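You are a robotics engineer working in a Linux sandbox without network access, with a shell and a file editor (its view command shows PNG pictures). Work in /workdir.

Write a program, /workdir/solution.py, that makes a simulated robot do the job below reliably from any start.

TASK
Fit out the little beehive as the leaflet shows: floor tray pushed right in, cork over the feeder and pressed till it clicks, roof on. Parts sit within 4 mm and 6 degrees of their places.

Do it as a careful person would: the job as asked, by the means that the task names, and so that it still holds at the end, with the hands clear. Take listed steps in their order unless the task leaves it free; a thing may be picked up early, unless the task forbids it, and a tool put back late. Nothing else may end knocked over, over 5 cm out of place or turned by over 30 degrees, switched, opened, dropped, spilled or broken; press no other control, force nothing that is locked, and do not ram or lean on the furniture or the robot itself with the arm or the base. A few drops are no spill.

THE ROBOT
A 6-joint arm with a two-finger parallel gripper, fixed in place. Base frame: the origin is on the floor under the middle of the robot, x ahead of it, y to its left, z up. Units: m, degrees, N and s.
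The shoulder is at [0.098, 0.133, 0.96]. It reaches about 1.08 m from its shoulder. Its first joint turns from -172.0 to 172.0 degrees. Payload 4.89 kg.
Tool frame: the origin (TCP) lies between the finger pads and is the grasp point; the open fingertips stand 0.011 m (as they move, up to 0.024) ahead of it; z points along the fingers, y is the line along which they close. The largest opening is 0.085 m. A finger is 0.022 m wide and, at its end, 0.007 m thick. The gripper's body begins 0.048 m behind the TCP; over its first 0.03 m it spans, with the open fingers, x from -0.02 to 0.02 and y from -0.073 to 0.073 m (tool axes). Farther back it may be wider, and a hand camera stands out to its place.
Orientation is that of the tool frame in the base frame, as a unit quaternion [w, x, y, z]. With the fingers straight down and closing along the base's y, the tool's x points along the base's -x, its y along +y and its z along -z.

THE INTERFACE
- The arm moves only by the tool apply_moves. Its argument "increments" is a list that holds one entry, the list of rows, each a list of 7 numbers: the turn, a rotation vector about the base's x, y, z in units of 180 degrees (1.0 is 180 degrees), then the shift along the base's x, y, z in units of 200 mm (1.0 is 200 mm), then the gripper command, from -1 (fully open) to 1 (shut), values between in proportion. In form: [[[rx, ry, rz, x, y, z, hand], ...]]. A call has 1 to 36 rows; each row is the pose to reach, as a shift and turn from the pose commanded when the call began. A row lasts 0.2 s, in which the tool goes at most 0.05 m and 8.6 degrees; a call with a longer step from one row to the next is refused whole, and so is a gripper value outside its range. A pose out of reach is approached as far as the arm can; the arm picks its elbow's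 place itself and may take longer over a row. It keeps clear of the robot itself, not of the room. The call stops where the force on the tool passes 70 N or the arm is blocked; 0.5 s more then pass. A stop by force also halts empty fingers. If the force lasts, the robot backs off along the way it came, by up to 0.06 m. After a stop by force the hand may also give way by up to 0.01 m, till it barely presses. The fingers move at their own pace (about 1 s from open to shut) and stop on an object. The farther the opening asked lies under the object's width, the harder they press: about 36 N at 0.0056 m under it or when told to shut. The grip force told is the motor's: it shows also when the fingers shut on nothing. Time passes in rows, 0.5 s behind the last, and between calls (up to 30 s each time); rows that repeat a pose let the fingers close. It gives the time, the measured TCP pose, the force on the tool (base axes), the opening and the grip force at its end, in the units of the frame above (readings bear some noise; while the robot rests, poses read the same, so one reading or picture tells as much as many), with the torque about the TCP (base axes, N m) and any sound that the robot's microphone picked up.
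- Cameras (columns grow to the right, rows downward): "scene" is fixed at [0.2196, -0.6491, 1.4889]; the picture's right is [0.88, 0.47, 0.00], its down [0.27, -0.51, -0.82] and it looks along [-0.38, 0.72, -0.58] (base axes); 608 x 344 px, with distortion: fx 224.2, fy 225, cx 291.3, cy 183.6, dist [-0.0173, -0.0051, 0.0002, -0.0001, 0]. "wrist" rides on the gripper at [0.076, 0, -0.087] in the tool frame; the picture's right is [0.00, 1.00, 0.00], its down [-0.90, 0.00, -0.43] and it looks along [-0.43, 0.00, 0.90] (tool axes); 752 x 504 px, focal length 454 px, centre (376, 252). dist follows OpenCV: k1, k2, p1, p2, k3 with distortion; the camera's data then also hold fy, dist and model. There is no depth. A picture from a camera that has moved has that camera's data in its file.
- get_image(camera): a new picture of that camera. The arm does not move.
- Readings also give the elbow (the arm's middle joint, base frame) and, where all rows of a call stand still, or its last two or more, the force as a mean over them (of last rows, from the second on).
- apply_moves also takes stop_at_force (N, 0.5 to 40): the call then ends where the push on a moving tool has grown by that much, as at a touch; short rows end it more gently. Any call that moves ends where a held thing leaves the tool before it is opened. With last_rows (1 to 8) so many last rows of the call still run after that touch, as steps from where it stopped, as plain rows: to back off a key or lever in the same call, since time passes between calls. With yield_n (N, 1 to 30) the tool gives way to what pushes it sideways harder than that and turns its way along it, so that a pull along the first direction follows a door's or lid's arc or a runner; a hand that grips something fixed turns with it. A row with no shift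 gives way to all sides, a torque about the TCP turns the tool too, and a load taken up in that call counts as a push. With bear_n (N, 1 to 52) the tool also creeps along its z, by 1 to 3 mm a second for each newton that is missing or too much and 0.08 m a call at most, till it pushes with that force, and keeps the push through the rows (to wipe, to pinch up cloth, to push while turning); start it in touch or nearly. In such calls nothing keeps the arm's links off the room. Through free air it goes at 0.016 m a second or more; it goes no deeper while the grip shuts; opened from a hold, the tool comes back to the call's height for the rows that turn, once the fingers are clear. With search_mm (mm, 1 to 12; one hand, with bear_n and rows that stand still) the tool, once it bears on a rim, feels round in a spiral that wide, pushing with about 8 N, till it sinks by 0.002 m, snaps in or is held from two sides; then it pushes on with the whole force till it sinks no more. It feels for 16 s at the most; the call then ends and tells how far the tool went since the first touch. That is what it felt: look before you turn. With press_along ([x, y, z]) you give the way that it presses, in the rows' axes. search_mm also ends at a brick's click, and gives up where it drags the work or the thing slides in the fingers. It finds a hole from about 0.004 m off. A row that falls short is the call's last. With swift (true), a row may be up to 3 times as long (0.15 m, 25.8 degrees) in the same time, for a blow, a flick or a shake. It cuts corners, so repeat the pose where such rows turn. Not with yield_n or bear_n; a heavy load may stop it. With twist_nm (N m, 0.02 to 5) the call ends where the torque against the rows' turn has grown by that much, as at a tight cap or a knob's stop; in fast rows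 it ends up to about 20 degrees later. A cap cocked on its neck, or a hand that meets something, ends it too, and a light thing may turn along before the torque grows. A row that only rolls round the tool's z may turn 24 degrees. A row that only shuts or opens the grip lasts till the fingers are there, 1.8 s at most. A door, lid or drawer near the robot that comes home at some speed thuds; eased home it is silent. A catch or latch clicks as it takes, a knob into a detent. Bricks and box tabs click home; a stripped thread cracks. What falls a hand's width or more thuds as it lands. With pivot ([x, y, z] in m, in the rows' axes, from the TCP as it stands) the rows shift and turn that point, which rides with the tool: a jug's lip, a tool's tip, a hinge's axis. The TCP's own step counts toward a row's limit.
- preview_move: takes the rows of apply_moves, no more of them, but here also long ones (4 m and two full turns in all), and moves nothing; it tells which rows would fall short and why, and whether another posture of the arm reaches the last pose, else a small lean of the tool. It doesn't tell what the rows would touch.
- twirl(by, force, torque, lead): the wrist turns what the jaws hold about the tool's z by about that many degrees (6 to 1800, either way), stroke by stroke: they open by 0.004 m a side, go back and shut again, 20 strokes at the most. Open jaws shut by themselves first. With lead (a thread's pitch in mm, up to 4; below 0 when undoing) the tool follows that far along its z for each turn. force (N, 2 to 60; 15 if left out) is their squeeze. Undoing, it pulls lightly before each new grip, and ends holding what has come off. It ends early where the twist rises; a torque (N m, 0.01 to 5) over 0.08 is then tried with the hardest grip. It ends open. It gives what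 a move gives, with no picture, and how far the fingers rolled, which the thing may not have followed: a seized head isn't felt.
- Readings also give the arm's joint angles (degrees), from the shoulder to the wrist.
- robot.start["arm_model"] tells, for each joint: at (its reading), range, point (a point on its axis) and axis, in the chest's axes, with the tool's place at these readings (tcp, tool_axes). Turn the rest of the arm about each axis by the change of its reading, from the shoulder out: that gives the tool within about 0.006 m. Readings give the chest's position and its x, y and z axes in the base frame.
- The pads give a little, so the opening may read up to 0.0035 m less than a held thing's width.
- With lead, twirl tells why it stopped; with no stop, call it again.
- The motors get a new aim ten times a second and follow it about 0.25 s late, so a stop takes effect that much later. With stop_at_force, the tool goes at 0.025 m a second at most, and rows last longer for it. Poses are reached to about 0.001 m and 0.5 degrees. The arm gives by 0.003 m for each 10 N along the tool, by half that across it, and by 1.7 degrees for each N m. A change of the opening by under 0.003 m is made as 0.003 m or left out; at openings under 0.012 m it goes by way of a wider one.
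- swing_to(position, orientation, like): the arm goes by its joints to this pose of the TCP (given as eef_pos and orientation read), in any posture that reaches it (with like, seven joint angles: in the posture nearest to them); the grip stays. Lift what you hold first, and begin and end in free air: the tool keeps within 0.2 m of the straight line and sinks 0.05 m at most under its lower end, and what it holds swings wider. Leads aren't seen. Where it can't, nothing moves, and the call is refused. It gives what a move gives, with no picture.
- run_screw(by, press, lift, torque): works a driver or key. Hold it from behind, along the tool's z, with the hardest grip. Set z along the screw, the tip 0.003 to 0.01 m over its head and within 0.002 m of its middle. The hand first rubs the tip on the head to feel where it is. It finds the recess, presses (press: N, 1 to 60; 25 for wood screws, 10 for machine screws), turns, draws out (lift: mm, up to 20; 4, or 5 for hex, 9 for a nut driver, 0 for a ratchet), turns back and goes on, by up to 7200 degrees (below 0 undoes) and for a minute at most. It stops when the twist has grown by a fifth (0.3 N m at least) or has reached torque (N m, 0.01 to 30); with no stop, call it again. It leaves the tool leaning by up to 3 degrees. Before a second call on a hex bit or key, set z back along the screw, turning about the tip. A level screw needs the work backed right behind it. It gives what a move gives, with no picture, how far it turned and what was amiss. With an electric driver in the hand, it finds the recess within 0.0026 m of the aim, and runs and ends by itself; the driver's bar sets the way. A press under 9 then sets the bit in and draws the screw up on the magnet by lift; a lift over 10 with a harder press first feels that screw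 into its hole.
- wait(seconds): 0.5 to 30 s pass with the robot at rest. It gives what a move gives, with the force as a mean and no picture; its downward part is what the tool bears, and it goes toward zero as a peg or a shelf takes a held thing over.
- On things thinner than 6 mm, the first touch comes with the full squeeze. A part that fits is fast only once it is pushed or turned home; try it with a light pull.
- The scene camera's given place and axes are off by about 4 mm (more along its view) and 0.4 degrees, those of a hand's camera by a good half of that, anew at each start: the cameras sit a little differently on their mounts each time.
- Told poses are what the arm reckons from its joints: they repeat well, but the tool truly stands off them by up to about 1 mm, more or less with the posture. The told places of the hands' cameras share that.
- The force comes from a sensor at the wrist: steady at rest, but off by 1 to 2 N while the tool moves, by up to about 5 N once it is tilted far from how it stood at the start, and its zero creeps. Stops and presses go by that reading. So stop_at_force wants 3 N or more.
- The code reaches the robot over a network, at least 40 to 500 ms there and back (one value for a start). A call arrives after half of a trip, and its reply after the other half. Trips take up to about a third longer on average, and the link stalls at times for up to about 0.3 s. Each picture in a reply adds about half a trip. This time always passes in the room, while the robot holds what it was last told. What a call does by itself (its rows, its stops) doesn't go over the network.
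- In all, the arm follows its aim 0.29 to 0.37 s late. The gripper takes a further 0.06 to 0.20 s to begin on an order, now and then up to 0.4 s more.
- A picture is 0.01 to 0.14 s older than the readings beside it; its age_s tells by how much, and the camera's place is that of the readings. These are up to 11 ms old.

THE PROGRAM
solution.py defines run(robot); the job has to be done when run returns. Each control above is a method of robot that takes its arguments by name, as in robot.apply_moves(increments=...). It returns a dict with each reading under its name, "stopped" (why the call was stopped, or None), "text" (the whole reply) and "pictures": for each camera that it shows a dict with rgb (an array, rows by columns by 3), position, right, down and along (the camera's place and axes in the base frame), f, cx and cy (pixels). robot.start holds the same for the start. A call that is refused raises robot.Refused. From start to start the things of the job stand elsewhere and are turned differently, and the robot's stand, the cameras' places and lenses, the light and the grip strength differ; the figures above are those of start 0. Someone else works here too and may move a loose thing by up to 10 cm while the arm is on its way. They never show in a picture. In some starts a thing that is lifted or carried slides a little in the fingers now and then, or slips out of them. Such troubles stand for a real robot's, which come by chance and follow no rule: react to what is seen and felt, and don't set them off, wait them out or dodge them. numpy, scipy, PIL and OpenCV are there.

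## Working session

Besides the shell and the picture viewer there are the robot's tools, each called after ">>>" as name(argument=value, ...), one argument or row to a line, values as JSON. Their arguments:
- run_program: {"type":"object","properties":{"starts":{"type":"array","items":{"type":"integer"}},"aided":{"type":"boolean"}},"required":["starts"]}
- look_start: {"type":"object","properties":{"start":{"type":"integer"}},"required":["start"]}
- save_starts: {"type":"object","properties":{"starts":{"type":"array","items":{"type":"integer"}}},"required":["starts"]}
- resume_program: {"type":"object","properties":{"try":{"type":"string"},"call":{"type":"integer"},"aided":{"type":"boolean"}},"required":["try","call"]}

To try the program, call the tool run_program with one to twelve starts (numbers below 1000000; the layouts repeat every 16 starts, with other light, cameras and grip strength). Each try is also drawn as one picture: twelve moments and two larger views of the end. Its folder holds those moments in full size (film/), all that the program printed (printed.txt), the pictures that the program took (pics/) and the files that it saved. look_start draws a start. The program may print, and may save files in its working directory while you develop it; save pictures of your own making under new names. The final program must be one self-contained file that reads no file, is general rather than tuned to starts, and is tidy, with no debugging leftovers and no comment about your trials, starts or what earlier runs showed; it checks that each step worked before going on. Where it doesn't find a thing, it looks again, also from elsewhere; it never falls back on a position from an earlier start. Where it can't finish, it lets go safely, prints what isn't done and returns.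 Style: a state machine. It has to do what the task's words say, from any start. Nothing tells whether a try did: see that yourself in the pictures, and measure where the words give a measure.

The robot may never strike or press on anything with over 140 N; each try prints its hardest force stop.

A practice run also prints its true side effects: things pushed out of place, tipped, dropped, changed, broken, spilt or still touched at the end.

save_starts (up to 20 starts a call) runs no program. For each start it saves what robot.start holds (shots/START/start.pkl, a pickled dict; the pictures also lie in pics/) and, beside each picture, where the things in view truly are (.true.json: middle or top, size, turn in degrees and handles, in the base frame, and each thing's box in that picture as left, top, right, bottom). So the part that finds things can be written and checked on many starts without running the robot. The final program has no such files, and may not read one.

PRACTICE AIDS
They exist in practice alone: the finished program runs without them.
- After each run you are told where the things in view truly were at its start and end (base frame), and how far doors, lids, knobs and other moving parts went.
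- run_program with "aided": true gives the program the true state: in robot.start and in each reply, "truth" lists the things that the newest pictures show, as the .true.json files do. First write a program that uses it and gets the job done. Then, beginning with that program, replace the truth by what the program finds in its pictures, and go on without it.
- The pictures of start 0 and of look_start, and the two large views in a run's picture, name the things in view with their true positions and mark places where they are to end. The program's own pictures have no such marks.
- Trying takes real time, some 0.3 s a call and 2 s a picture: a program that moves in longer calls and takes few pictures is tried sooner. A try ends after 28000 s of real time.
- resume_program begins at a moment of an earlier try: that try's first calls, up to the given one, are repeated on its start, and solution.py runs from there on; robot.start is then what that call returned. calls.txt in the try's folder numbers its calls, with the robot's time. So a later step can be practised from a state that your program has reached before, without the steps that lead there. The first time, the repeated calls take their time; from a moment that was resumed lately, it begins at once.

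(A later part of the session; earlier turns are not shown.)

```bash
cd /workdir && cat dev/p8_skills.py
```

```text
# ---------------------------------------------------------------- looking, taking and setting down

STANDOFF, SPAN, OVERHANG = 0.09, 0.04, 27
SLIDES = sorted(((length * direction, angle) for length in (0.04, 0.07, 0.11, 0.16, 0.23) for direction in circle(0, 0, 1, 16)
                 for angle in (0, 30, -30, 60, -60, 100, -100)), key=lambda s: round(np.linalg.norm(s[0]) + abs(s[1]) / 900, 4))
SNUG = np.array([0.5, 5, 2]) * MM
SURVEY = ([(b, 1.0, 0.58, 55) for b in (-14, 12, 38, 64)] + [(b, 0.6, 0.5, 74) for b in (72, 46, 20, -6)]
          + [(b, 0.42, 0.42, 86) for b in (15, 55)])
SECOND_SURVEY = [(b, 0.85, 0.48, 72) for b in (-28, -3, 22, 47, 72)] + [(b, 0.48, 0.45, 85) for b in (60, 25, -10)]


class Hand:
    """The robot's skills: it looks at things, takes them, carries them and lets them go."""

    def __init__(self, robot):
        self.arm = Arm(robot)
        self.scene = Scene(self.arm.kinematics)
        self.view = None
        self.held = self.hold = self.taken = self.grasp = self.origin = self.source = None

    def unsure(self):
        """Whether the excluder is held otherwise than planned; it shows only edge on, too little to go by."""
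        return self.held.shape is EXCLUDER and self.grasp not in self.held.grasps

    def load(self, sag=0):
        """Points of the tool frame that stand for what is held, and for how far it may sag or have turned in the fingers."""
        if self.held is None:
            return None
        shape, tip = self.held.shape, shift(z=0.015)
        lever = abs(np.cross(move(inv(tip) @ self.hold, shape.middle), self.arm.aim[2, :3])[1])
        angles = np.linspace(-sag, sag, 5) if sag and (lever > 0.04 and shape in (FRAME, FEEDER) or self.unsure()) else [0]
        return np.vstack([move(tip @ turn(Y, angle) @ inv(tip) @ self.hold, shape.cage) for angle in angles])

    def obstacles(self):
        """The bodies that aren't being carried."""
        return self.scene.bodies() if self.held is None else self.scene.bodies(self.held, *self.scene.contents(self.held))

    def in_sight(self, tool, *but):
        """The bodies that may hide others, with the one in the hand at this pose of the tool."""
        carried = [] if self.held in (None, *but) else [(self.held.shape, tool @ self.hold)]
        return self.scene.bodies(self.held, *but) + carried

    # moving

    def go(self, way, **options):
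        """Follows a way that should be free."""
        stopped = self.arm.follow(way, **options)
        self.check_hold()
        if stopped:
            raise Trouble(f"the arm was stopped: {stopped}")

    def feel(self, target, speed, force=4.0):
        """Goes slowly toward a pose; tells whether something was in the way."""
        stopped = self.arm.follow([target], speed=speed, spin=10, stop_at_force=force)
        self.check_hold()
        return bool(stopped)

    def check_hold(self):
        if self.held is not None and self.arm.opening < max(0.6 * self.grasp.width - MM, 0.8 * MM):
            thing, self.held = self.held, None
            thing.pose, thing.lost = self.scene.fallen(thing, self.arm.tool @ self.hold), True
            raise Trouble(f"the {thing.name} slipped out of the fingers")

    def travel(self, target):
        """Goes to a pose by a way round the things, with as much room to spare as there is."""
        if not self.arm.kinematics.reaches([self.arm.aim], at_ease=False):
            self.lift(0.0)
        if self.held is None:
            roomy = [(0.05, 6, 0), (0.025, 50, 0)]
        else:
            roomy = [(0.045, 50, 20)] * self.unsure() + [(0.02, 50, 36), (0.02, 50, 12)]
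        for margin, count, sag in (*roomy, (0.01, 100, 0), (0.004, 100, 0)):
            way = self.scene.route(self.arm.aim, target, self.arm.opening, self.obstacles(), self.load(sag), margin, count)
            if way is not None:
                return self.go(way, speed=0.2 if self.held is None else 0.14)
        raise Trouble("there is no free way")

    def lift(self, height):
        self.go([self.scene.raised(self.arm.aim, self.arm.aim[2, 3] + height)], speed=0.05)

    # looking

    def look(self):
        self.view = self.arm.picture()
        return self.view

    def sweep(self, stations):
        """Pictures from high above the table, toward points given by their bearing and range from the robot."""
        kinematics, views = self.arm.kinematics, []
        for bearing, reach, distance, pitch in stations:
            target = viewing(move(planar(*kinematics.shoulder[:2], bearing), (reach, 0, 0)), distance, bearing, pitch)
            if self.scene.table is None:
                self.go(kinematics.links(np.linspace(*kinematics.joints([self.arm.aim, target]), 30))[-1])
            else:
                self.travel(target)
            self.arm.open_to(WIDEST)
            views.append(self.look())
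        return views

    def views_of(self, thing, distance, count=1):
        """Pictures from where much of the thing shows, the later ones from other sides."""
        bodies, options, views = self.scene.bodies(), [], []
        now = self.arm.kinematics.joints(self.arm.aim)[0]
        for heading, pitch, extra in itertools.product(range(0, 360, 30), (85, 65, 50, 38), (0, 0.08)):
            T = viewing(thing.middle, distance + extra, heading, pitch)
            if self.scene.room([T], WIDEST, bodies).min() > 0.025:
                shown = 0 if thing.lost else len(self.view.seen_from(T).visible(*thing.body, self.in_sight(T, thing)))
                effort = np.abs(self.arm.kinematics.joints(T)[0] - now).max() / 700 + 2 * extra + abs(pitch - 65) / 150
                options.append(((shown + 1) * (1 - effort), T))
        while options and len(views) < count:
            T = max(options, key=lambda o: o[0])[1]
            options = [o for o in options if apart(o[1], T)[1] > 70]
            self.travel(T)
            self.arm.open_to(WIDEST)
            views.append(self.look())
        return views

    def refit(self, thing, views, start=None, sigmas=None):
        """Follows the thing's pose in new pictures; tells whether it is still about where it was."""
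        T = thing.pose if start is None else start
        if sigmas is None and abs(T[2, 3] - TABLE) < 2.5 * MM and tilt_of(T) < 2:
            T, sigmas = levelled(T), (8, 8, 0.3, 0.03, 0.03, 5)
        elif sigmas is None and thing.holder is not None:
            T, sigmas = planar(*T[:2, 3], yaw_of(T), T[2, 3]), (3, 5, 1, 0.1, 2, 2)
        pivot = UPRIGHT if sigmas else inv(T) @ shift(*move(T, thing.centre))
        sigmas = sigmas or (5, 5, 5 if len(views) > 1 or thing.shape is GATE else 0.15, 3, 3, 3)
        T, match, count = search(views, thing.shape, T, sigmas, self.in_sight(self.arm.tool, thing), pivot)
        note("refit", thing, T, match, count)
        if match < 0.36 + 0.22 * np.exp(-count / 300) or count < 20:
            return False
        self.scene.place(thing, T)
        return True

    def spot(self, thing, views, near):
        """Tries to make out a thing in these pictures: in its holder, where it has been or was bound, or elsewhere."""
        if thing.holder is not None:
            if (self.refit(thing.holder, views) or self.spot(thing.holder, views, near)) and self.refit(thing, views):
                return True
            thing.holder = None
        for other in self.scene.things.values():
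            if other is not thing and other.pose is not None and other.holder is None and not other.lost:
                if sum(view.pixels(other.middle)[2] for view in views) > 1 and not self.refit(other, views) and not other.grasps:
                    T = self.scene.seek(other, views, other.middle)
                    self.scene.place(other, other.pose if T is None else T)
        guesses = [self.scene.seek(thing, views, near)] if self.scene.looks(thing)[1] is not None else []
        T = self.scene.seek_anyhow(thing, views, near, guesses + thing.haunts) if thing.grasps else guesses[0]
        if T is not None:
            self.scene.place(thing, T)
        return T is not None

    def find(self, thing):
        """Looks for a thing that isn't where it was: round its last place, then all over the table; then from close by."""
        near, thing.lost = thing.middle, True
        views = self.views_of(thing, 0.38, 4)
        if not (self.spot(thing, views, near)
                or any(self.spot(thing, self.sweep(stations), None) for stations in (SURVEY, SECOND_SURVEY))):
            raise Trouble(f"the {thing.name} isn't to be seen")
        thing.haunts = [thing.pose]
        if not self.spot(thing, views + self.views_of(thing, 0.17 + thing.shape.radius, 3), thing.middle):
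            thing.lost = True
            raise Trouble(f"the {thing.name} can't be made out")
        note("found", thing, thing.pose)

    def verify(self, thing, views):
        """Makes sure of a thing's pose; tells whether these pictures were enough."""
        if thing.holder is not None:
            self.refit(thing.holder, views)
        if self.refit(thing, views):
            return True
        self.find(thing)
        return False

    def check_load(self):
        """Measures in a new picture how the thing sits in the fingers; far from the planned grasp, that is a new grasp.

        It has likeliest stayed as it was or slid down; any other change needs better proof.
        """
        thing, view = self.held, self.look()
        down = turn(Y, np.degrees(np.arctan2(-view.tool[2, 0], -view.tool[2, 2])))
        pivot, was = inv(self.hold) @ shift(z=0.015) @ down, view.tool @ self.taken
        best, score, points = search([view], thing.shape, was, thing.play * (0.06, 1, 0.06, 1, 0.03, 1), (), pivot, 2)
        proven = thing.shape is EXCLUDER and np.prod(edge_match([view], EXCLUDER, best, among=EXCLUDER_ENDS)) > 34
        note("hold", thing, best, score, points, inv(pivot) @ inv(was) @ best @ pivot)
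        guesses = [(0.2, 1, self.hold @ pivot @ shift(z=0.005) @ inv(pivot)), (1, 1, self.hold), (1, 1, inv(self.grasp.pose)),
                   (2.5, 2.5, self.hold), (2.5, 2.5, None), (5, 5, self.hold), (1, 1, None)]
        for across, along, start in [] if proven else guesses:
            start = best if start is None else view.tool @ start
            T, match, count = search([view], thing.shape, start, thing.play * (across, 1, along, 1, across, 1), (), pivot)
            off = inv(pivot) @ inv(was) @ T @ pivot
            oddness = (abs(off[0, 3]) + max(-off[2, 3], 0)) / MM + apart(off, UPRIGHT)[1]
            merit = match * min(count / max(points, 1), 1) ** 0.8 - 0.04 - 0.04 * np.log1p(oddness / 2)
            if merit > score and count > 20:
                note("slid", thing, match, count, off)
                best, score, self.taken = T, merit, inv(view.tool) @ T
            if score > 0.62 and across >= 1:
                break
        self.hold = inv(view.tool) @ best
        if np.any(np.greater(apart(inv(self.hold), self.grasp.pose), (7 * MM, 9))):
            self.grasp = self.grasp.held_at(inv(self.hold))

    # taking and setting down

    def way_in(self, T, grasp, bodies):
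        """How the open hand can come to this grasp of a thing at T: from what offset, with what room; or None."""
        at = T @ grasp.entry
        if (self.arm.kinematics.reaches([at]) and (self.scene.room([at], grasp.opening, bodies) > SNUG).all()
                and self.scene.room([at], grasp.width + 2 * MM, bodies[:-1])[0] > 0):
            along = -at[:3, 2]
            over = self.scene.raised(at, at[2, 3] + 0.07)[:3, 3] - at[:3, 3]
            for back in (STANDOFF * along, (STANDOFF * along + over) / 2, over):
                room = self.scene.room(straight(shift(*back) @ at, at), grasp.opening, bodies)
                if (room > SNUG).all() and abs(back @ at[:3, 1]) < 0.03:
                    return back, room
        return None

    def choose(self, thing, T, grasps, usable=bool, but=()):
        """The best grasp that the thing allows at the pose T and for which usable is true, and the offset to come from."""
        bodies = self.scene.bodies(thing, *but) + [(thing.shape, T)]
        joints = self.arm.kinematics.joints([self.arm.aim] + [T @ g.entry for g in grasps])
        costs = [g.cost for g in grasps] + np.maximum(1 - joints[1:, 2] / 30, 0) / 2 + np.abs(joints[1:] - np.nan_to_num(joints[0])).max(1) / 900
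        best, choice = np.inf, None
        for i in np.argsort(costs):
            if costs[i] < best and not thing.has_missed(grasps[i]) and (way := self.way_in(T, grasps[i], bodies)) is not None:
                cost = costs[i] + max(0.0, 1 - way[1][1] / 0.02) / 2
                if cost < best and usable(grasps[i]):
                    best, choice = cost, (grasps[i], way[0])
        return choice

    def pick(self, thing, grasps, usable):
        """Lifts the thing with a grasp for which usable is true; tells False if there is none."""
        if thing.lost:
            self.find(thing)
        for _ in range(5):
            choice, before = self.choose(thing, thing.pose, grasps, usable), thing.pose
            if choice is None:
                return False
            grasp, back = choice
            note("grasp", thing, grasp.pose, grasp.cost, back)
            self.travel(shift(*back) @ thing.pose @ grasp.entry)
            self.arm.open_to(grasp.opening)
            if self.verify(thing, [self.look()]) and np.all(np.less(apart(before @ grasp.pose, thing.pose @ grasp.pose), (6 * MM, 6))):
                self.close_on(thing, grasp, back)
                self.draw_out()
                return True
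        raise Trouble(f"the {thing.name} doesn't stay where it is seen")

    def close_on(self, thing, grasp, back):
        at = thing.pose @ grasp.entry
        near = shift(*(0.032 * unit(back))) @ at
        self.go([near], speed=0.1)
        self.arm.settle(near, [(0, 0, 0.03)], 0.7 * MM, (1, 1, 1))
        _, match, count = search([self.look()], *thing.body, (1.5,) * 6, self.scene.bodies(thing), keep=0)
        note("near", match, count)
        if (match > 0.4 or count < 20) and (not self.feel(at, 0.02, 6) or apart(self.arm.tool, at)[0] < 2.5 * MM):
            self.origin, self.source = thing.pose, thing.holder
            if self.shut(thing, grasp):
                return
            thing.missed += [grasp.entry] * (grasp.cost > 1)
        thing.lost = True
        self.go([shift(*back) @ at], speed=0.1)
        raise Trouble(f"the fingers missed the {thing.name}")

    def shut(self, thing, grasp):
        """Closes the fingers; tells whether they hold the thing, and opens them again if not."""
        self.arm.open_to(0.0)
        note("grip", thing, self.arm.opening, self.arm.reply["gripper_force"], self.arm.force)
        if max(grasp.width - 4.5 * MM, 0.8 * MM) < self.arm.opening < grasp.width + (5 + apart(grasp.entry, grasp.pose)[1] / 3) * MM:
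            self.held, self.grasp = thing, grasp
            self.hold = self.taken = inv(self.arm.tool) @ thing.pose
            thing.holder, thing.haunts, thing.missed = None, [thing.pose], []
            return True
        self.arm.open_to(grasp.opening)
        return False

    def draw_out(self):
        """Lifts what is held until it is clear of all else, by the way that grazes least, and looks at the hold."""
        start, bodies, clear, options = self.arm.aim, self.obstacles(), 0.035 if self.unsure() else 0.015, []
        lengths = np.arange(0, 0.2, 0.005)[:, None]
        slants = [unit((x, y, z)) for z in (2, 0.7) for x, y in circle(0, 0, 1, 8)]
        for direction, upright in itertools.product([Z, -start[:3, 2], *slants], (0.025, 0)):
            offsets = np.minimum(lengths, upright) * Z + np.maximum(lengths - upright, 0) * direction
            way = np.array([shift(*offset) @ start for offset in offsets])
            room = self.scene.clearances(way, self.arm.opening, bodies, self.load())
            end = np.argmax((room[:, 2] > clear) & (offsets[:, 2] > 0.024) | (lengths[:, 0] == lengths.max()))
            if self.arm.kinematics.reaches(way[:end + 1], at_ease=False):
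                grazing = np.maximum(np.minimum(room[0], 0) - room[:end + 1], 0).sum()
                options.append((lengths[end, 0] + 10 * grazing + 0.02 * (upright == 0) + 0.05 * (direction[2] < 0.99), way[:end + 1]))
        way = min(options, key=lambda o: o[0], default=(0, [self.scene.raised(start, start[2, 3] + 0.03)]))[1]
        note("draw out", inv(shift(*start[:3, 3])) @ shift(*way[-1][:3, 3]))
        self.go(way, speed=0.025, stop_at_force=25)
        self.check_load()

    def release(self, opening):
        """Lets go, and draws the fingers back."""
        thing, self.held = self.held, None
        self.scene.place(thing, self.arm.tool @ self.hold)
        self.arm.open_to(opening)
        self.go([self.arm.aim @ shift(z=-0.03), self.scene.raised(self.arm.aim @ shift(z=-STANDOFF), 0)], speed=0.08)
        thing.haunts = [thing.pose]

    def can_leave(self, thing, grasp, T):
        """Whether the thing, held so, can be set down at the pose T."""
        at = T @ grasp.pose
        way = [shift(z=0.03) @ at, shift(z=1.5 * MM) @ at, at @ shift(z=-0.04), at @ shift(z=-STANDOFF)]
        bodies = self.scene.bodies(thing, *self.scene.contents(thing))
        return bool((self.scene.room(way, grasp.opening, bodies) > SNUG + (0, 6 * MM, 0)).all())

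    def set_down(self, T):
        """Brings what is held down on the table at the pose T."""
        self.travel(shift(z=0.012) @ T @ inv(self.hold))
        self.feel(shift(z=-4 * MM) @ T @ inv(self.hold), 0.008)

    def put_back(self):
        """Returns what is held to where it was taken from, trying to both sides if it catches on the way down."""
        thing, tool = self.held, self.origin @ inv(self.hold)
        self.travel(shift(z=0.03) @ tool)
        for aside in (0, 1.6, -1.6, 3.2, -3.2, 4.8, -4.8, 6.4, -6.4, 0):
            above = shift(z=0.03) @ tool @ at_mm(0, aside, 0)
            self.go([above], speed=0.04)
            self.arm.settle(above, move(self.hold, thing.shape.middle[None]), 0.5 * MM)
            self.feel(shift(z=-0.04) @ above, 0.008)
            if self.arm.tool[2, 3] < tool[2, 3] + 0.012:
                break
        self.release(self.grasp.opening)
        thing.holder, thing.lost = self.source, True

    def free_spots(self, thing, goal):
        """Poses on the table for a thing on its way to a goal, the roomiest and handiest first."""
        points, room = self.scene.free_cells(0.03, self.scene.bodies(thing), 0.055)
        reach, to_thing, to_goal = (np.linalg.norm((points - p)[:, :2], axis=1)
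                                    for p in (self.arm.kinematics.shoulder, thing.middle, goal))
        cost = 0.5 * np.abs(reach - 0.62) + 0.3 * (to_thing + to_goal) - 4 * np.minimum(room, thing.shape.radius + 0.04)
        chosen = []
        for point in points[np.argsort(cost)]:
            if all(np.linalg.norm(point - c) > 0.07 for c in chosen):
                chosen.append(point)
        near = [thing.middle[:2] + offset for radius in (0.05, 0.1, 0.16) for offset in circle(0, 0, radius, 10)]
        return [planar(*point[:2], yaw) for point in chosen[:16] + near for yaw in range(0, 360, 30)]

    def landings(self, thing, wanted):
        """For each lay of the thing, a function that tells for a grasp where to let go and where the thing will rest.

        It is to rest where one of the wanted grasps can be had, or one for the lay to follow; a poor grasp takes it
        no farther than need be.
        """
        spots, others = np.array(self.free_spots(thing, self.scene.things["hive"].middle)), self.scene.bodies(thing)
        way, reach = (np.linalg.norm(spots[:, :2, 3] - p[:2], axis=1) for p in (thing.middle, self.arm.kinematics.shoulder))
        nearest = np.argsort(way + 2 * np.maximum(reach - 0.88, 0), kind="stable")

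        @functools.cache
        def serving(lay):
            return list(itertools.islice((g for g in sorted(lay.grasps, key=lambda g: g.cost) if landing(lay, g)), 60))

        @functools.cache
        def free(lay, i):
            return self.scene.is_free(thing.shape, spots[i] @ lay.rest, others)

        @functools.cache
        def suits(lay, i):
            return self.choose(thing, spots[i] @ lay.rest, wanted if lay.then is None else serving(lay.then))

        @functools.cache
        def landing(lay, grasp):
            for T in (T @ alike for T in lay.releases for alike in thing.turns):
                if grasp.clears_table(T):
                    within = ~np.isnan(self.arm.kinematics.joints(spots @ T @ grasp.pose, True)[:, 0])
                    for i in nearest if grasp.cost > 0.6 else range(len(spots)):
                        if within[i] and free(lay, i) and self.can_leave(thing, grasp, spots[i] @ T) and suits(lay, i):
                            return spots[i] @ T, spots[i] @ lay.rest
            return None

        return [(lay, functools.partial(landing, lay)) for lay in thing.lays]

    def lay_anew(self, thing, wanted):
        """Lays or slides the thing so that one of the wanted grasps can be had, or a step toward that; tells whether it could."""
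        landings = self.landings(thing, wanted)

        def handy(T):
            return self.scene.is_free(thing.shape, T, self.scene.bodies(thing)) and (
                self.choose(thing, T, wanted) or any(self.choose(thing, T, lay.grasps, landing) for lay, landing in landings))

        if self.held is None and not any(self.pick(thing, lay.grasps, landing) for lay, landing in landings):
            return self.drag(thing, SLIDES, handy)
        T, after = next(filter(None, (landing(self.grasp) for _, landing in landings)), (None, None))
        if T is None:
            raise Trouble(f"the {thing.name} can't be laid down as it is held")
        note("lay", thing, T, after)
        self.set_down(T)
        self.release(min(self.grasp.opening + 15 * MM, WIDEST))
        self.expect(thing, after)
        return True

    def expect(self, thing, T):
        """Looks at a thing that should have come to rest at the pose T."""
        thing.pose, thing.haunts = T, [T]
        self.verify(thing, self.views_of(thing, 0.2 + thing.shape.radius, 2))

    def drag(self, thing, slides, handy):
        """Presses two fingertips on a thing that lies about flat, and slides it; tells whether it could.

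        It takes the first of the slides (a shift and a turn) that is free and ends at a pose for which handy is true.
        """
        T, middle, bodies = thing.pose, thing.middle, self.scene.bodies(thing)
        axis = np.abs(T[2, :3]).argmax()
        normal = T[:3, axis] * np.sign(T[2, axis])
        top = middle + normal * (thing.shape.high - thing.shape.middle)[axis]
        flat = shift(z=TABLE) @ resting(thing.shape, shift(*middle) @ twist(np.r_[0, 0, 0, np.cross(normal, Z)]) @ shift(*-middle) @ T)
        presses = [shift(*top) @ shift(z=11 * MM * np.sin(np.radians(abs(lean)))) @ pointing(heading, lean) @ shift(z=-tip_ahead(SPAN))
                   for lean in (0, 15, -15, 30, -30, 45) for heading in range(0, 360, 20)]
        presses = [P for P in presses if normal[2] > 0.75 and abs(P[:3, 1] @ normal) < 0.12
                   and (self.scene.room(straight(shift(z=0.06) @ P, P), SPAN, bodies) > SNUG).all()]
        tips = hand_spheres(SPAN)[:FINGER_SPHERES, :3]
        tips = tips[tips[:, 2] == tips[:, 2].max()]
        for offset, angle in slides if presses else []:
            steps = np.array([shift(*(middle[:2] + t * offset)) @ turn(Z, t ** 2 * angle) @ shift(*-middle[:2])
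                              for t in np.linspace(0, 1, int(np.linalg.norm(offset) / 0.008) + 4)])
            gaps = self.scene.gaps(np.array([move(M @ T, thing.shape.cage) for M in steps]), bodies, table=False).min(1)
            if gaps.min() > min(gaps[0], 0) - 2 * MM and handy(steps[-1] @ flat):
                P = next((P for P in presses if self.scene.table.beyond(move(steps[-1] @ P, tips)).max() < -0.011
                          and (self.scene.room(steps @ P, SPAN, bodies) > SNUG).all()), None)
                if P is not None:
                    break
        else:
            return False
        note("drag", thing, offset, angle, P)
        self.travel(shift(z=0.06) @ P)
        self.arm.open_to(SPAN)
        self.go([shift(z=0.008) @ P], speed=0.05)
        self.feel(shift(z=-0.012) @ P, 0.008, 3)
        self.arm.follow(steps @ self.arm.aim, speed=0.008 if normal[2] < 0.99 else 0.02, spin=12, bear_n=5, press_along=[0, 0, -1])
        note("dragged", self.arm.force, self.arm.tool)
        self.arm.aim = self.arm.tool
        self.lift(0.06)
        self.expect(thing, steps[-1] @ flat)
        return True

    def lane_to_edge(self, sheet):
        """The way for the excluder, lying flat, to where it stands over the table's near edge and a level hand can take it."""
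        scene, table, goals = self.scene, self.scene.table, []
        if table.edge is None:
            table.find_edge(self.sweep(SURVEY[4:]), self.arm.kinematics.shoulder[:2])
        outer = [g for g in sheet.lays[0].grasps if g.pose[2, 3] > 0.1 and g.pose[2, 2] < -0.4]
        for along in np.arange(-0.9, 0.9, 0.025):
            T = table.edge @ at_mm(OVERHANG - 111, along / MM, 2) @ turn(Y, 90)
            if (table.margin(move(T, -0.02 * Z)) > 0.08
                    and scene.gaps(move(T, EXCLUDER.cage), scene.bodies(*scene.loose()), table=False).min() > 0.01
                    and (choice := self.choose(sheet, T, outer, but=scene.loose()))):
                goals.append((*move(T, EXCLUDER.middle)[:2], 0.15 * choice[0].cost))
        if not goals:
            raise Trouble(f"there is no place at the table's edge for the {sheet.name}")
        return scene.lane(sheet, np.array(goals)[:, :2], np.array(goals)[:, 2])

    def slide_along(self, sheet, lane):
        """Slides the excluder as far along its lane as it will go in one stroke, square to the table's edge if that may be."""
        square = (yaw_of(self.scene.table.edge) - yaw_of(sheet.pose @ turn(Z, 90)) + 45) % 90 - 45
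        offsets = lane - sheet.middle[:2]
        slides = [(offsets[0], square)] if np.linalg.norm(offsets[0]) + abs(square) * MM > 0.012 else []
        slides += [(offset, angle) for offset in offsets[1:] if np.linalg.norm(offset) > 0.035 for angle in (square, 0, 25, -25)]
        return self.drag(sheet, slides, lambda T: True)

    def standing(self, sheet, grasp):
        """Where the excluder, held so, can stand on one of its edges, and the grasp nearest to its top to be had there; or None."""
        others, spots = self.scene.bodies(sheet), self.free_spots(sheet, self.scene.things["hive"].middle)
        goals = sorted(sheet.grasps, key=lambda g: g.cost)[:2] + corner_grasps()
        for goal, lay in itertools.product((g for g in goals if g.pose[0, 1] * grasp.pose[0, 1] > 0), sheet.lays):
            way = np.array([shift(z=0.03) @ lay.rest @ grasp.pose, *(lay.rest @ straight(grasp.pose, goal.pose))])
            for spot in spots if way[:, 2, 2].max() < -0.4 else []:
                if (self.scene.is_free(sheet.shape, spot @ lay.rest, others)
                        and (self.scene.room(spot @ way, goal.opening, others) > SNUG + 6 * MM).all()):
                    return spot @ lay.rest, goal
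        return None

    def grip_anew(self, sheet):
        """Stands the excluder on the table, where it levels itself between the loosened fingers, and moves them toward its top.

        Tells whether it could be taken for that.
        """
        if self.held is None and not self.pick(sheet, sheet.lays[0].grasps, functools.partial(self.standing, sheet)):
            return False
        T, goal = self.standing(sheet, self.grasp) or (None, None)
        if T is None:
            raise Trouble(f"the {sheet.name} can't be stood up as it is held")
        note("lay", sheet, T, goal.pose)
        self.travel(shift(z=0.025) @ T @ inv(self.hold))
        self.feel(shift(z=-0.02) @ T @ inv(self.hold), 0.008, 10)
        self.held, sheet.pose, sheet.lost = None, T, True
        self.arm.open_to(0.013)
        self.go([T @ goal.pose], speed=0.02, spin=15)
        if not self.shut(sheet, goal):
            raise Trouble(f"the {sheet.name} has fallen over")
        self.scene.place(sheet, search([self.look()], EXCLUDER, T, (0.5, 6, 0.2, 0.03, 0.5, 0.5))[0] if tilt_of(T) < 1 else T)
        self.hold = self.taken = inv(self.arm.tool) @ sheet.pose
        self.source = self.scene.things["rack"]
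        self.origin = self.source.pose @ at_mm(RACK_SHEET, 0, 8)
        self.draw_out()
        return True
```

```bash
cd /workdir && cat dev/p7_scene.py
```

```text
# ---------------------------------------------------------------- the table and what stands on it

class TableMap:
    """The table's outline and the heights of whatever stands on it besides the things of the job."""

    CELL, CORNER, SIZE = 0.01, np.array([-0.3, -0.8]), (180, 220)
    LEVELS = (0.03, 0.06, 0.1, 0.16, 0.3)

    def __init__(self, views, hue, bodies):
        self.hue, self.edge = hue, None
        cells = np.stack(np.meshgrid(*map(np.arange, self.SIZE), indexing="ij"), -1) * self.CELL + self.CORNER
        clear = np.zeros((1 + len(self.LEVELS), *self.SIZE), bool)
        other, shown = np.zeros((2, *self.SIZE), bool)
        for view in views:
            green, hidden = self.green(view), covered(view, bodies)
            for i, level in enumerate((0,) + self.LEVELS):
                row, col, seen = view.pixels(np.insert(cells, 2, TABLE + level, axis=2))
                clear[i] |= seen & green[row, col]
                if i == 0:
                    other |= seen & ~hidden[row, col]
                    shown |= seen
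        bare = cv2.morphologyEx(np.uint8(clear[0]), cv2.MORPH_OPEN, np.ones((5, 5), np.uint8))
        top, taken = np.zeros((2, *self.SIZE), np.uint8)
        cv2.fillConvexPoly(top, cv2.convexHull(cv2.findNonZero(bare)), 1)
        for shape, T in bodies:
            cv2.fillConvexPoly(taken, cv2.convexHull(np.int32(self.cell(move(T, shape.corners)))[::-1].T.copy()), 1)
        self.inside = cv2.distanceTransform(top, cv2.DIST_L2, 5) * self.CELL
        strange = (self.inside > 0.025) & ~clear[0] & (other | ~shown) & ~cv2.dilate(taken, np.ones((3, 3), np.uint8)).astype(bool)
        strange = cv2.morphologyEx(np.uint8(strange), cv2.MORPH_OPEN, np.ones((3, 3), np.uint8)) > 0
        self.away = [cv2.distanceTransform(np.uint8(~strange | c), cv2.DIST_L2, 5) * self.CELL - self.CELL
                     for c in np.logical_or.accumulate(clear[:-1])]

    def green(self, view):
        return cv2.medianBlur(np.uint8(likeness(view, "table", self.hue) > 0.4), 5) > 0

    def find_edge(self, views, foot):
        """Measures the edge nearest to the robot's foot, as a frame whose x points off the table.

        Only pictures from over the table count: the others show its side, which has the same colour.
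        """
        rays, points = foot + np.arange(0.12, 0.9, MM)[:, None, None] * circle(0, 0, 1, 360), []
        for view in (v for v in views if self.margin(v.camera[:3, 3]) > 0.02):
            row, col, seen = view.pixels(np.insert(rays, 2, TABLE, axis=2))
            first = np.argmax(seen & self.green(view)[row, col], 0)
            points += [rays[i, k] - foot for k, i in enumerate(first) if i > 10 and seen[i - 10, k]]
        ranges = np.round(np.reshape(points, (-1, 2)) @ circle(0, 0, 1, 1440).T / (3 * MM))
        votes = np.array([np.bincount(np.int32(r[r > 0]), minlength=400) for r in ranges.T])
        bearing, distance = np.unravel_index(votes.argmax(), votes.shape)
        if votes.max() < 40:
            raise Trouble("the table's edge can't be made out")
        self.edge = planar(*foot, bearing / 4 + 180) @ shift(-3 * MM * distance)

    def beyond(self, points):
        """How far the points lie outside that edge; until it is measured, the table counts as endless."""
        return np.full(points.shape[:-1], -1.0) if self.edge is None else (points - self.edge[:3, 3]) @ self.edge[:3, 0]

    def cell(self, points):
        index = np.clip(np.round((points[..., :2] - self.CORNER) / self.CELL), 0, np.array(self.SIZE) - 1).astype(int)
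        return index[..., 0], index[..., 1]

    def depth(self, points):
        """How far the points are from the unknown things."""
        at = self.cell(points)
        return np.min([np.maximum(away[at], points[..., 2] - TABLE - level) for away, level in zip(self.away, self.LEVELS)], 0)

    def margin(self, points):
        """How far the points lie within the table's edge."""
        return self.inside[self.cell(points)]


Find = collections.namedtuple("Find", "merit pose match count support afloat")


class Scene:
    """Where the things are, and how much room they leave."""

    def __init__(self, kinematics):
        self.kinematics, self.things = kinematics, kit()
        self.hue = self.table = None
        self.kept = []
        racked = [(f"frame {i + 1}", x) for i, x in enumerate(RACK_SLOTS)] + [("excluder", RACK_SHEET)]
        for name, x in racked:
            self.things[name].holder, self.things[name].seat = self.things["rack"], at_mm(x, 0, 8)

    def contents(self, holder):
        return [thing for thing in self.things.values() if thing.holder is holder]

    def bodies(self, *but):
        return [thing.body for thing in self.things.values() if thing.pose is not None and thing not in but]

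    def place(self, thing, T):
        """Notes a thing's pose; what sits in it goes along."""
        thing.pose, thing.lost = T, False
        for part in self.contents(thing):
            part.pose = T @ part.seat

    def cells(self, step, near=None, within=0.0):
        """Places on the table, all over it or near a point."""
        cells = np.array(list(itertools.product(np.arange(-0.2, 1.4, step), np.arange(-0.7, 1.3, step))))
        reach = np.linalg.norm(cells - self.kinematics.shoulder[:2], axis=1)
        keep = (reach > 0.25) & (reach < 1.25)
        return cells[keep if near is None else keep & (np.linalg.norm(cells - near[:2], axis=1) < within)]

    def looks(self, thing):
        """The shape and the blot by which a thing is known; the rack is known by what stands in it."""
        if thing.name != "rack":
            return thing.shape, thing.blot
        parts = [[Solid(move(t.seat, s.corners) / MM, s.drawn) for s in t.shape.solids] for t in self.contents(thing)]
        bars = [solids[0] for t, solids in zip(self.contents(thing), parts) if t.shape is FRAME]
        return Shape("wood", sum(parts, RACK.solids), 7), Blot("wood", bars or outline_of(*RACK.solids), 10)

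    def seek(self, thing, views, near=None, within=0.2):
        """The thing's pose as these pictures show it, or None."""
        (shape, blot), others = self.looks(thing), self.bodies(thing, *self.contents(thing))
        screens = [(s, at) for s, at in others if s.radius > 0.06]
        shades = [(v, np.where(covered(v, screens), np.nan, likeness(v, blot.colour, self.hue))) for v in views]
        cells = self.cells(1.2 * blot.blur, near, within)
        guesses = [g for rest in thing.rests for g in blot.guesses(shades, rest, cells)]
        guesses = sorted(guesses, key=lambda g: -g[0])[:12]
        sigmas = (30, 30, 30, 15, 15, 15) if len(thing.rests) > 1 else (50, 50, 1, 0.5, 0.5, 30)
        best, found = 1.0, None
        for contrast, T in guesses:
            if contrast > 0.55 * guesses[0][0]:
                T = fit(views, shape, T, sigmas, others, (8, 6, 4, 3, 3, 2, 2, 1.5))
                merit = 1.5 * edge_match(views, shape, T, others)[0] + blot.contrast(shades, T[None], 4 * MM)[0]
                if merit > best and not any(s.depth(move(inv(at) @ T, shape.middle[None]))[0] < 0 for s, at in others):
                    best, found = merit, T
        if found is None:
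            return None
        middle = shift(*move(found, blot.middle))
        turned = fit(views, shape, middle @ turn(Z, 180) @ inv(middle) @ found, sigmas, others)
        return turned if own_edges(views, shape, turned, found, others) > own_edges(views, shape, found, turned, others) + 0.1 else found

    def seek_anyhow(self, thing, views, near, guesses):
        """The thing's pose as these pictures show it, however it lies and on whatever; or None."""
        shape, others, random = thing.shape, self.bodies(thing, *self.contents(thing)), np.random.default_rng(len(views))
        clues, size = [Clues(v, shape, others, self.table, self.hue) for v in views], shape.radius
        skin, centre = shape.skin[0], shift(*thing.centre)

        def worth(poses, maps, count):
            gaps = self.gaps(skin[:count // 5] @ poses[:, :3, :3].transpose(0, 2, 1) + poses[:, None, :3, 3], others, strange=False)
            support = sum(c.support(m, shape, poses, count) for c, m in zip(clues, maps)) / min(len(views), 4)
            return support - 2 * np.clip(-gaps / 0.01 - 0.3, 0, 1).mean(1) - np.clip(gaps.min(1) / 0.2 - 0.05, 0, 1)

        def fitted(T, keep):
            T = fit(views, shape, T, (6, 6, 6, 8, 8, 8), others, (10, 8, 6, 4, 3, 3, 2, 2, 1.5), centre)
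            T, match, count = search(views, shape, T, (3, 3, 3, 3, 3, 3), others, centre, keep)
            afloat = self.gaps(move(T, np.vstack([skin, shape.points])), others, strange=False).min()
            support = worth(T[None], maps, 800)[0]
            return Find(match * count / (count + 40) + support / 2 - np.clip(afloat / 0.03 - 0.08, 0, 0.2), T, match, count, support, afloat)

        def proof(find, most):
            match, count = edge_match(views, shape, find.pose, others, thing.telltales)
            return ((find.match - 0.1) * find.count / most + (match - 0.2) * count / (count + 30) / 2 + find.support / 3
                    - np.clip(-find.afloat / 0.03 - 0.12, 0, 0.3) - np.clip(find.afloat / 0.03 - 0.08, 0, 0.2))

        cells = self.cells(size / 4, near, 0.25)
        cells = cells[self.table.margin(cells) > 0]
        spots = np.vstack([np.insert(cells, 2, TABLE + h, axis=1) for h in np.arange(0.01, 0.26, size / 4)])
        votes = sum(np.sqrt(np.maximum(c.read(c.blurred(size / 4).max(0)[None] + 0.2, spots, 0), 0)) for c in clues)
        starts, maps = [], [c.blurred(size / 10) for c in clues]
        for _ in range(8):
            spot = spots[votes.argmax()]
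            votes[np.linalg.norm(spots - spot, axis=1) < 0.7 * size] = 0
            poses = shift(*spot) @ jitters(random, 2500, size / 3, None) @ inv(centre)
            starts += list(poses[np.argsort(-worth(poses, maps, 100))[:10]])
        poses = np.array(starts)
        for keep, scale in zip(np.geomspace(80, 12, 14), np.geomspace(0.3, 0.025, 14)):
            tries = poses[:, None] @ centre @ jitters(random, 60, size * scale / 2, scale) @ inv(centre)
            maps = [c.blurred(size * scale / 3) for c in clues]
            scores = np.concatenate([worth(some.reshape(-1, 4, 4), maps, 250) for some in np.array_split(tries, 1 + len(tries) // 12)])
            scores = scores.reshape(len(poses), -1)
            poses = np.array(thing.distinct(tries[np.arange(len(poses)), scores.argmax(1)][np.argsort(-scores.max(1))])[:int(keep)])
        found = sorted((fitted(T, 0) for T in (*poses, *guesses) if T is not None), key=lambda f: -f.merit)
        found += [fitted(T, 4) for T in thing.distinct(f.pose @ flip for f in found[:2] for flip in thing.flips)]
        best = max(found, key=lambda f: f.merit)
        note("anyhow", thing, *best)
        if best.merit < 0.5:
            return None
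        rivals = [f for f in found if f.merit > 0.6 * best.merit and apart(f.pose @ centre, best.pose @ centre)[0] < size / 3]
        note("proof", *max(rivals, key=lambda f: proof(f, max(r.count for r in rivals) + 1)))
        return max(rivals, key=lambda f: proof(f, max(r.count for r in rivals) + 1)).pose

    def gaps(self, points, bodies, table=True, radii=0.0, strange=True):
        """How far the points, or spheres round them, are from these bodies, the unknown things and the table."""
        flat, radii = points.reshape(-1, 3), np.broadcast_to(radii, points.shape[:-1]).ravel()
        ground = np.maximum(flat[:, 2] - TABLE + (not table), self.table.beyond(flat))
        gap = np.minimum(ground, self.table.depth(flat) if strange else 1.0)
        for shape, T in bodies:
            near = np.flatnonzero(np.sum((flat - move(T, shape.middle)) ** 2, 1) < (shape.radius + np.minimum(gap, 0.2)) ** 2)
            local = move(inv(T), flat[near])
            depth = np.maximum(shape.low - local, local - shape.high).max(1)
            close = np.flatnonzero(depth < np.minimum(gap[near], radii[near] + 0.03))
            for part in np.array_split(close, 1 + len(close) // 3000):
                depth[part] = shape.depth(local[part])
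            gap[near] = np.minimum(gap[near], depth)
        return (gap - radii).reshape(points.shape[:-1])

    def fallen(self, thing, T):
        """Where a thing comes to stand if it sinks straight down from the pose T."""
        falls = np.arange(0, 0.5, 0.004)
        gaps = self.gaps(move(T, thing.shape.cage) - falls[:, None, None] * Z, self.bodies(thing)).min(1)
        return shift(z=-falls[np.argmax(gaps < 0.001)]) @ T

    def free_cells(self, step, bodies, radius):
        """Points of the table within easy reach that have so much room round them, and their room."""
        cells = self.cells(step, self.kinematics.shoulder, 0.85)
        points = np.c_[cells, np.full(len(cells), TABLE + 0.003)]
        room = np.minimum(self.gaps(points, bodies, table=False), self.table.margin(points) - 0.02)
        return points[room > radius], room[room > radius]

    def intrusion(self, shape, T):
        """How far a thing at T reaches into the ground that is being kept free, given as circles."""
        points = move(T, shape.cage)[:, :2]
        return max((radius - np.linalg.norm(points - centre, axis=1).min() for centre, radius in self.kept), default=-1.0)

    def is_free(self, shape, T, bodies):
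        """Whether a thing at T would stand well on the table, clear of these bodies and of the ground kept free."""
        foot = move(T, shape.cage) * (1, 1, 0) + (0, 0, TABLE + 0.003)
        return (self.table.margin(foot).min() > 0.03 and self.intrusion(shape, T) < -0.03
                and self.gaps(np.vstack([foot, foot + 0.03 * Z]), bodies, table=False).min() > 0.015)

    def loose(self, *but):
        """The things of the job that stand on the table by themselves, and so may be moved."""
        return [thing for thing in self.things.values() if thing.grasps and thing.holder is None and thing not in but]

    def lane(self, thing, goals, costs):
        """Places along the best way to slide a thing to one of the goals, that one first; loose things only hinder."""
        cells = self.cells(0.015)
        points = np.insert(np.vstack([thing.middle[:2], goals, cells[self.table.margin(cells) > 0.045]]), 2, TABLE + 0.003, axis=1)
        fixed, loose = (np.maximum(thing.shape.radius + 0.007 - self.gaps(points, bodies, table=False), 0) / 0.02
                        for bodies in (self.bodies(*self.loose()), [other.body for other in self.loose(thing)]))
        far = np.maximum(np.linalg.norm(points[:, :2] - self.kinematics.shoulder[:2], axis=1) - 0.87, 0) / 0.04
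        tree, tolls = KDTree(points), 1 + 3 * fixed ** 4 + np.minimum(loose, 2) ** 3 + far ** 3
        lengths, before = dijkstra(tree.sparse_distance_matrix(tree, 0.04).multiply(tolls).tocsr(), indices=0, return_predecessors=True)
        way = [1 + np.argmin(lengths[1:1 + len(goals)] + costs)]
        while before[way[-1]] > 0:
            way.append(before[way[-1]])
        return points[way, :2]

    def clearances(self, poses, opening, bodies, load=None):
        """For each tool pose, the room of the fingers, the rest of the arm, and a load (points in the tool frame)."""
        hand, arm = hand_spheres(opening), self.kinematics.spheres(np.nan_to_num(self.kinematics.joints(poses)))
        carried = np.zeros((0, 3)) if load is None else load
        points = np.vstack([hand[:, :3], carried]) @ poses[:, :3, :3].transpose(0, 2, 1) + poses[:, None, :3, 3]
        radii = np.r_[arm[0, :, 3], hand[:, 3], np.zeros(len(carried))]
        gap = self.gaps(np.concatenate([arm[..., :3], points], 1), bodies, radii=radii)
        parts = np.split(gap, np.cumsum([arm.shape[1], FINGER_SPHERES, len(hand) - FINGER_SPHERES]), axis=1)
        links, fingers, palm, rest = (part.min(1, initial=1.0) for part in parts)
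        return np.stack([fingers, np.minimum(palm, links), rest], 1)

    def room(self, poses, opening, bodies, load=None):
        """The least of these clearances along a way; below zero if the arm can't follow it at ease."""
        poses = np.asarray(poses).reshape(-1, 4, 4)
        return self.clearances(poses, opening, bodies, load).min(0) if self.kinematics.reaches(poses) else np.full(3, -1.0)

    def drawn_in(self, poses, at_ease):
        """The poses, each drawn toward the middle of the arm's range until it is within reach; as they are if that doesn't help."""
        drawn, out = np.array(poses), np.arange(len(poses))
        inward = (self.kinematics.shoulder - drawn[:, :3, 3]) * (1, 1, 0)
        reach = np.linalg.norm(inward, axis=1, keepdims=True)
        inward *= np.sign(reach - 0.55) / reach
        for _ in range(30):
            out = out[np.isnan(self.kinematics.joints(drawn[out], at_ease)[:, 0])]
            drawn[out, :3, 3] += 0.01 * inward[out]
        drawn[out] = np.array(poses)[out]
        return drawn

    def raised(self, T, level):
        """The pose raised to a level, as straight as the arm's reach allows."""
        return self.drawn_in(self.drawn_in([shift(z=max(level - T[2, 3], 0)) @ T], True), False)[0]

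    def tracks(self, start, end, count):
        """Ways from start to end, without regard to their height: the arm's own arc, and ones that bend away from it."""
        ends, random = self.kinematics.joints([start, end]), np.random.default_rng(0)
        s = np.linspace(0, 1, 10 + int(max(np.abs(ends[1] - ends[0]) * (0.5, 0.45, 0.3, 0.2, 0.2, 0.12))))[:, None]
        even, tracks = ends[0] + s * (ends[1] - ends[0]), []
        for wide in np.linspace(0, 0.25, count):
            early = random.uniform(0, 0.6) * (wide > 0)
            turning = ends[0] + np.clip((s - early) / (0.4 if wide else 1), 0, 1) * (ends[1] - ends[0])
            track = self.kinematics.links(np.c_[even[:, 0], turning[:, 1:]])[-1]
            track[:, :3, 3] = self.kinematics.links(even)[-1][:, :3, 3]
            track[:, :2, 3] += 3 * s * (1 - s) * np.c_[1 - s, s] @ random.normal(size=(2, 2)) * wide
            tracks.append(track)
        return np.array(tracks)

    def route(self, start, end, opening, bodies, load, margin, count):
        """A way of tool poses that keeps a margin from all things, or None; a load stays low and over the table."""
        if np.isnan(self.kinematics.joints([start, end])).any():
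            return None
        ends = np.array([start, end])
        there = np.minimum(self.clearances(ends, opening, bodies, load), margin) - MM

        def free(poses, share):
            away = np.linalg.norm((poses[:, None] - ends)[..., :3, :] * (0.05, 0.05, 0.05, 1), axis=(2, 3))
            wanted = np.minimum((there + 0.3 * share * away[..., None]).min(1), share * margin)
            return (self.clearances(poses, opening, bodies, load) >= wanted).all(1)

        tracks = self.tracks(start, end, count)
        run = np.cumsum(np.linalg.norm(np.diff(tracks, axis=1, prepend=tracks[:, :1])[..., :2, :] * (0.05, 0.05, 0.05, 1), axis=(2, 3)), 1)
        poses = tracks.reshape(-1, 4, 4)
        poses[:, 2, 3] = min(ends[:, 2, 3])
        blocked = np.flatnonzero(~free(poses, 1))
        poses[blocked, 2, 3] += 0.32
        for step in (0.16, 0.08, 0.04, 0.02, 0.01)[:5 * bool(len(blocked))]:
            poses[blocked, 2, 3] -= step * free(shift(z=-step) @ poses[blocked], 1)
        needed = np.c_[np.full(count, start[2, 3]), tracks[..., 2, 3], np.full(count, end[2, 3])]
        needed[:, 1:-1] = np.max([needed[:, 1:-1], np.c_[needed[:, 1], needed[:, 1:-2]], np.c_[needed[:, 2:-1], needed[:, -2]]], 0)
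        spans = np.abs(run[..., None] - np.pad(run, ((0, 0), (1, 1)), "edge")[:, None])
        tracks[..., 2, 3] = (needed[:, None] - (0.3 if load is None else 2.5) * spans).max(2)
        tracks = self.drawn_in(tracks.reshape(-1, 4, 4), False).reshape(tracks.shape)
        ways = np.concatenate([np.tile(start, (count, 1, 1, 1)), tracks, np.tile(end, (count, 1, 1, 1))], 1)
        steps = np.linalg.norm(np.diff(ways, axis=1)[..., :3, :] * (0.07, 0.07, 0.07, 1), axis=(2, 3))
        for way in ways[np.argsort(np.sum(steps * (0.5 + self.hazard(ways[:, 1:], load)), 1))]:
            if self.kinematics.reaches(way, at_ease=False):
                way = np.array([T for a, b in zip(way, way[1:]) for T in straight(a, b)[1:]])
                if self.kinematics.reaches(way, at_ease=False) and free(way, 0.5).all():
                    return way
        return None

    def hazard(self, poses, load):
        """How bad it would be to lose the load at these tool poses: the worse, the higher and the nearer to the table's edge."""
        if load is None:
            return 0.0
        height = np.maximum((poses[..., 2, :3] @ load.T).min(-1) + poses[..., 2, 3] - TABLE, 0)
        margin = self.table.margin((poses @ np.r_[load.mean(0), 1])[..., :3])
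        return height / 0.1 + 6 * np.exp(-margin / (0.02 + 0.4 * height))
```

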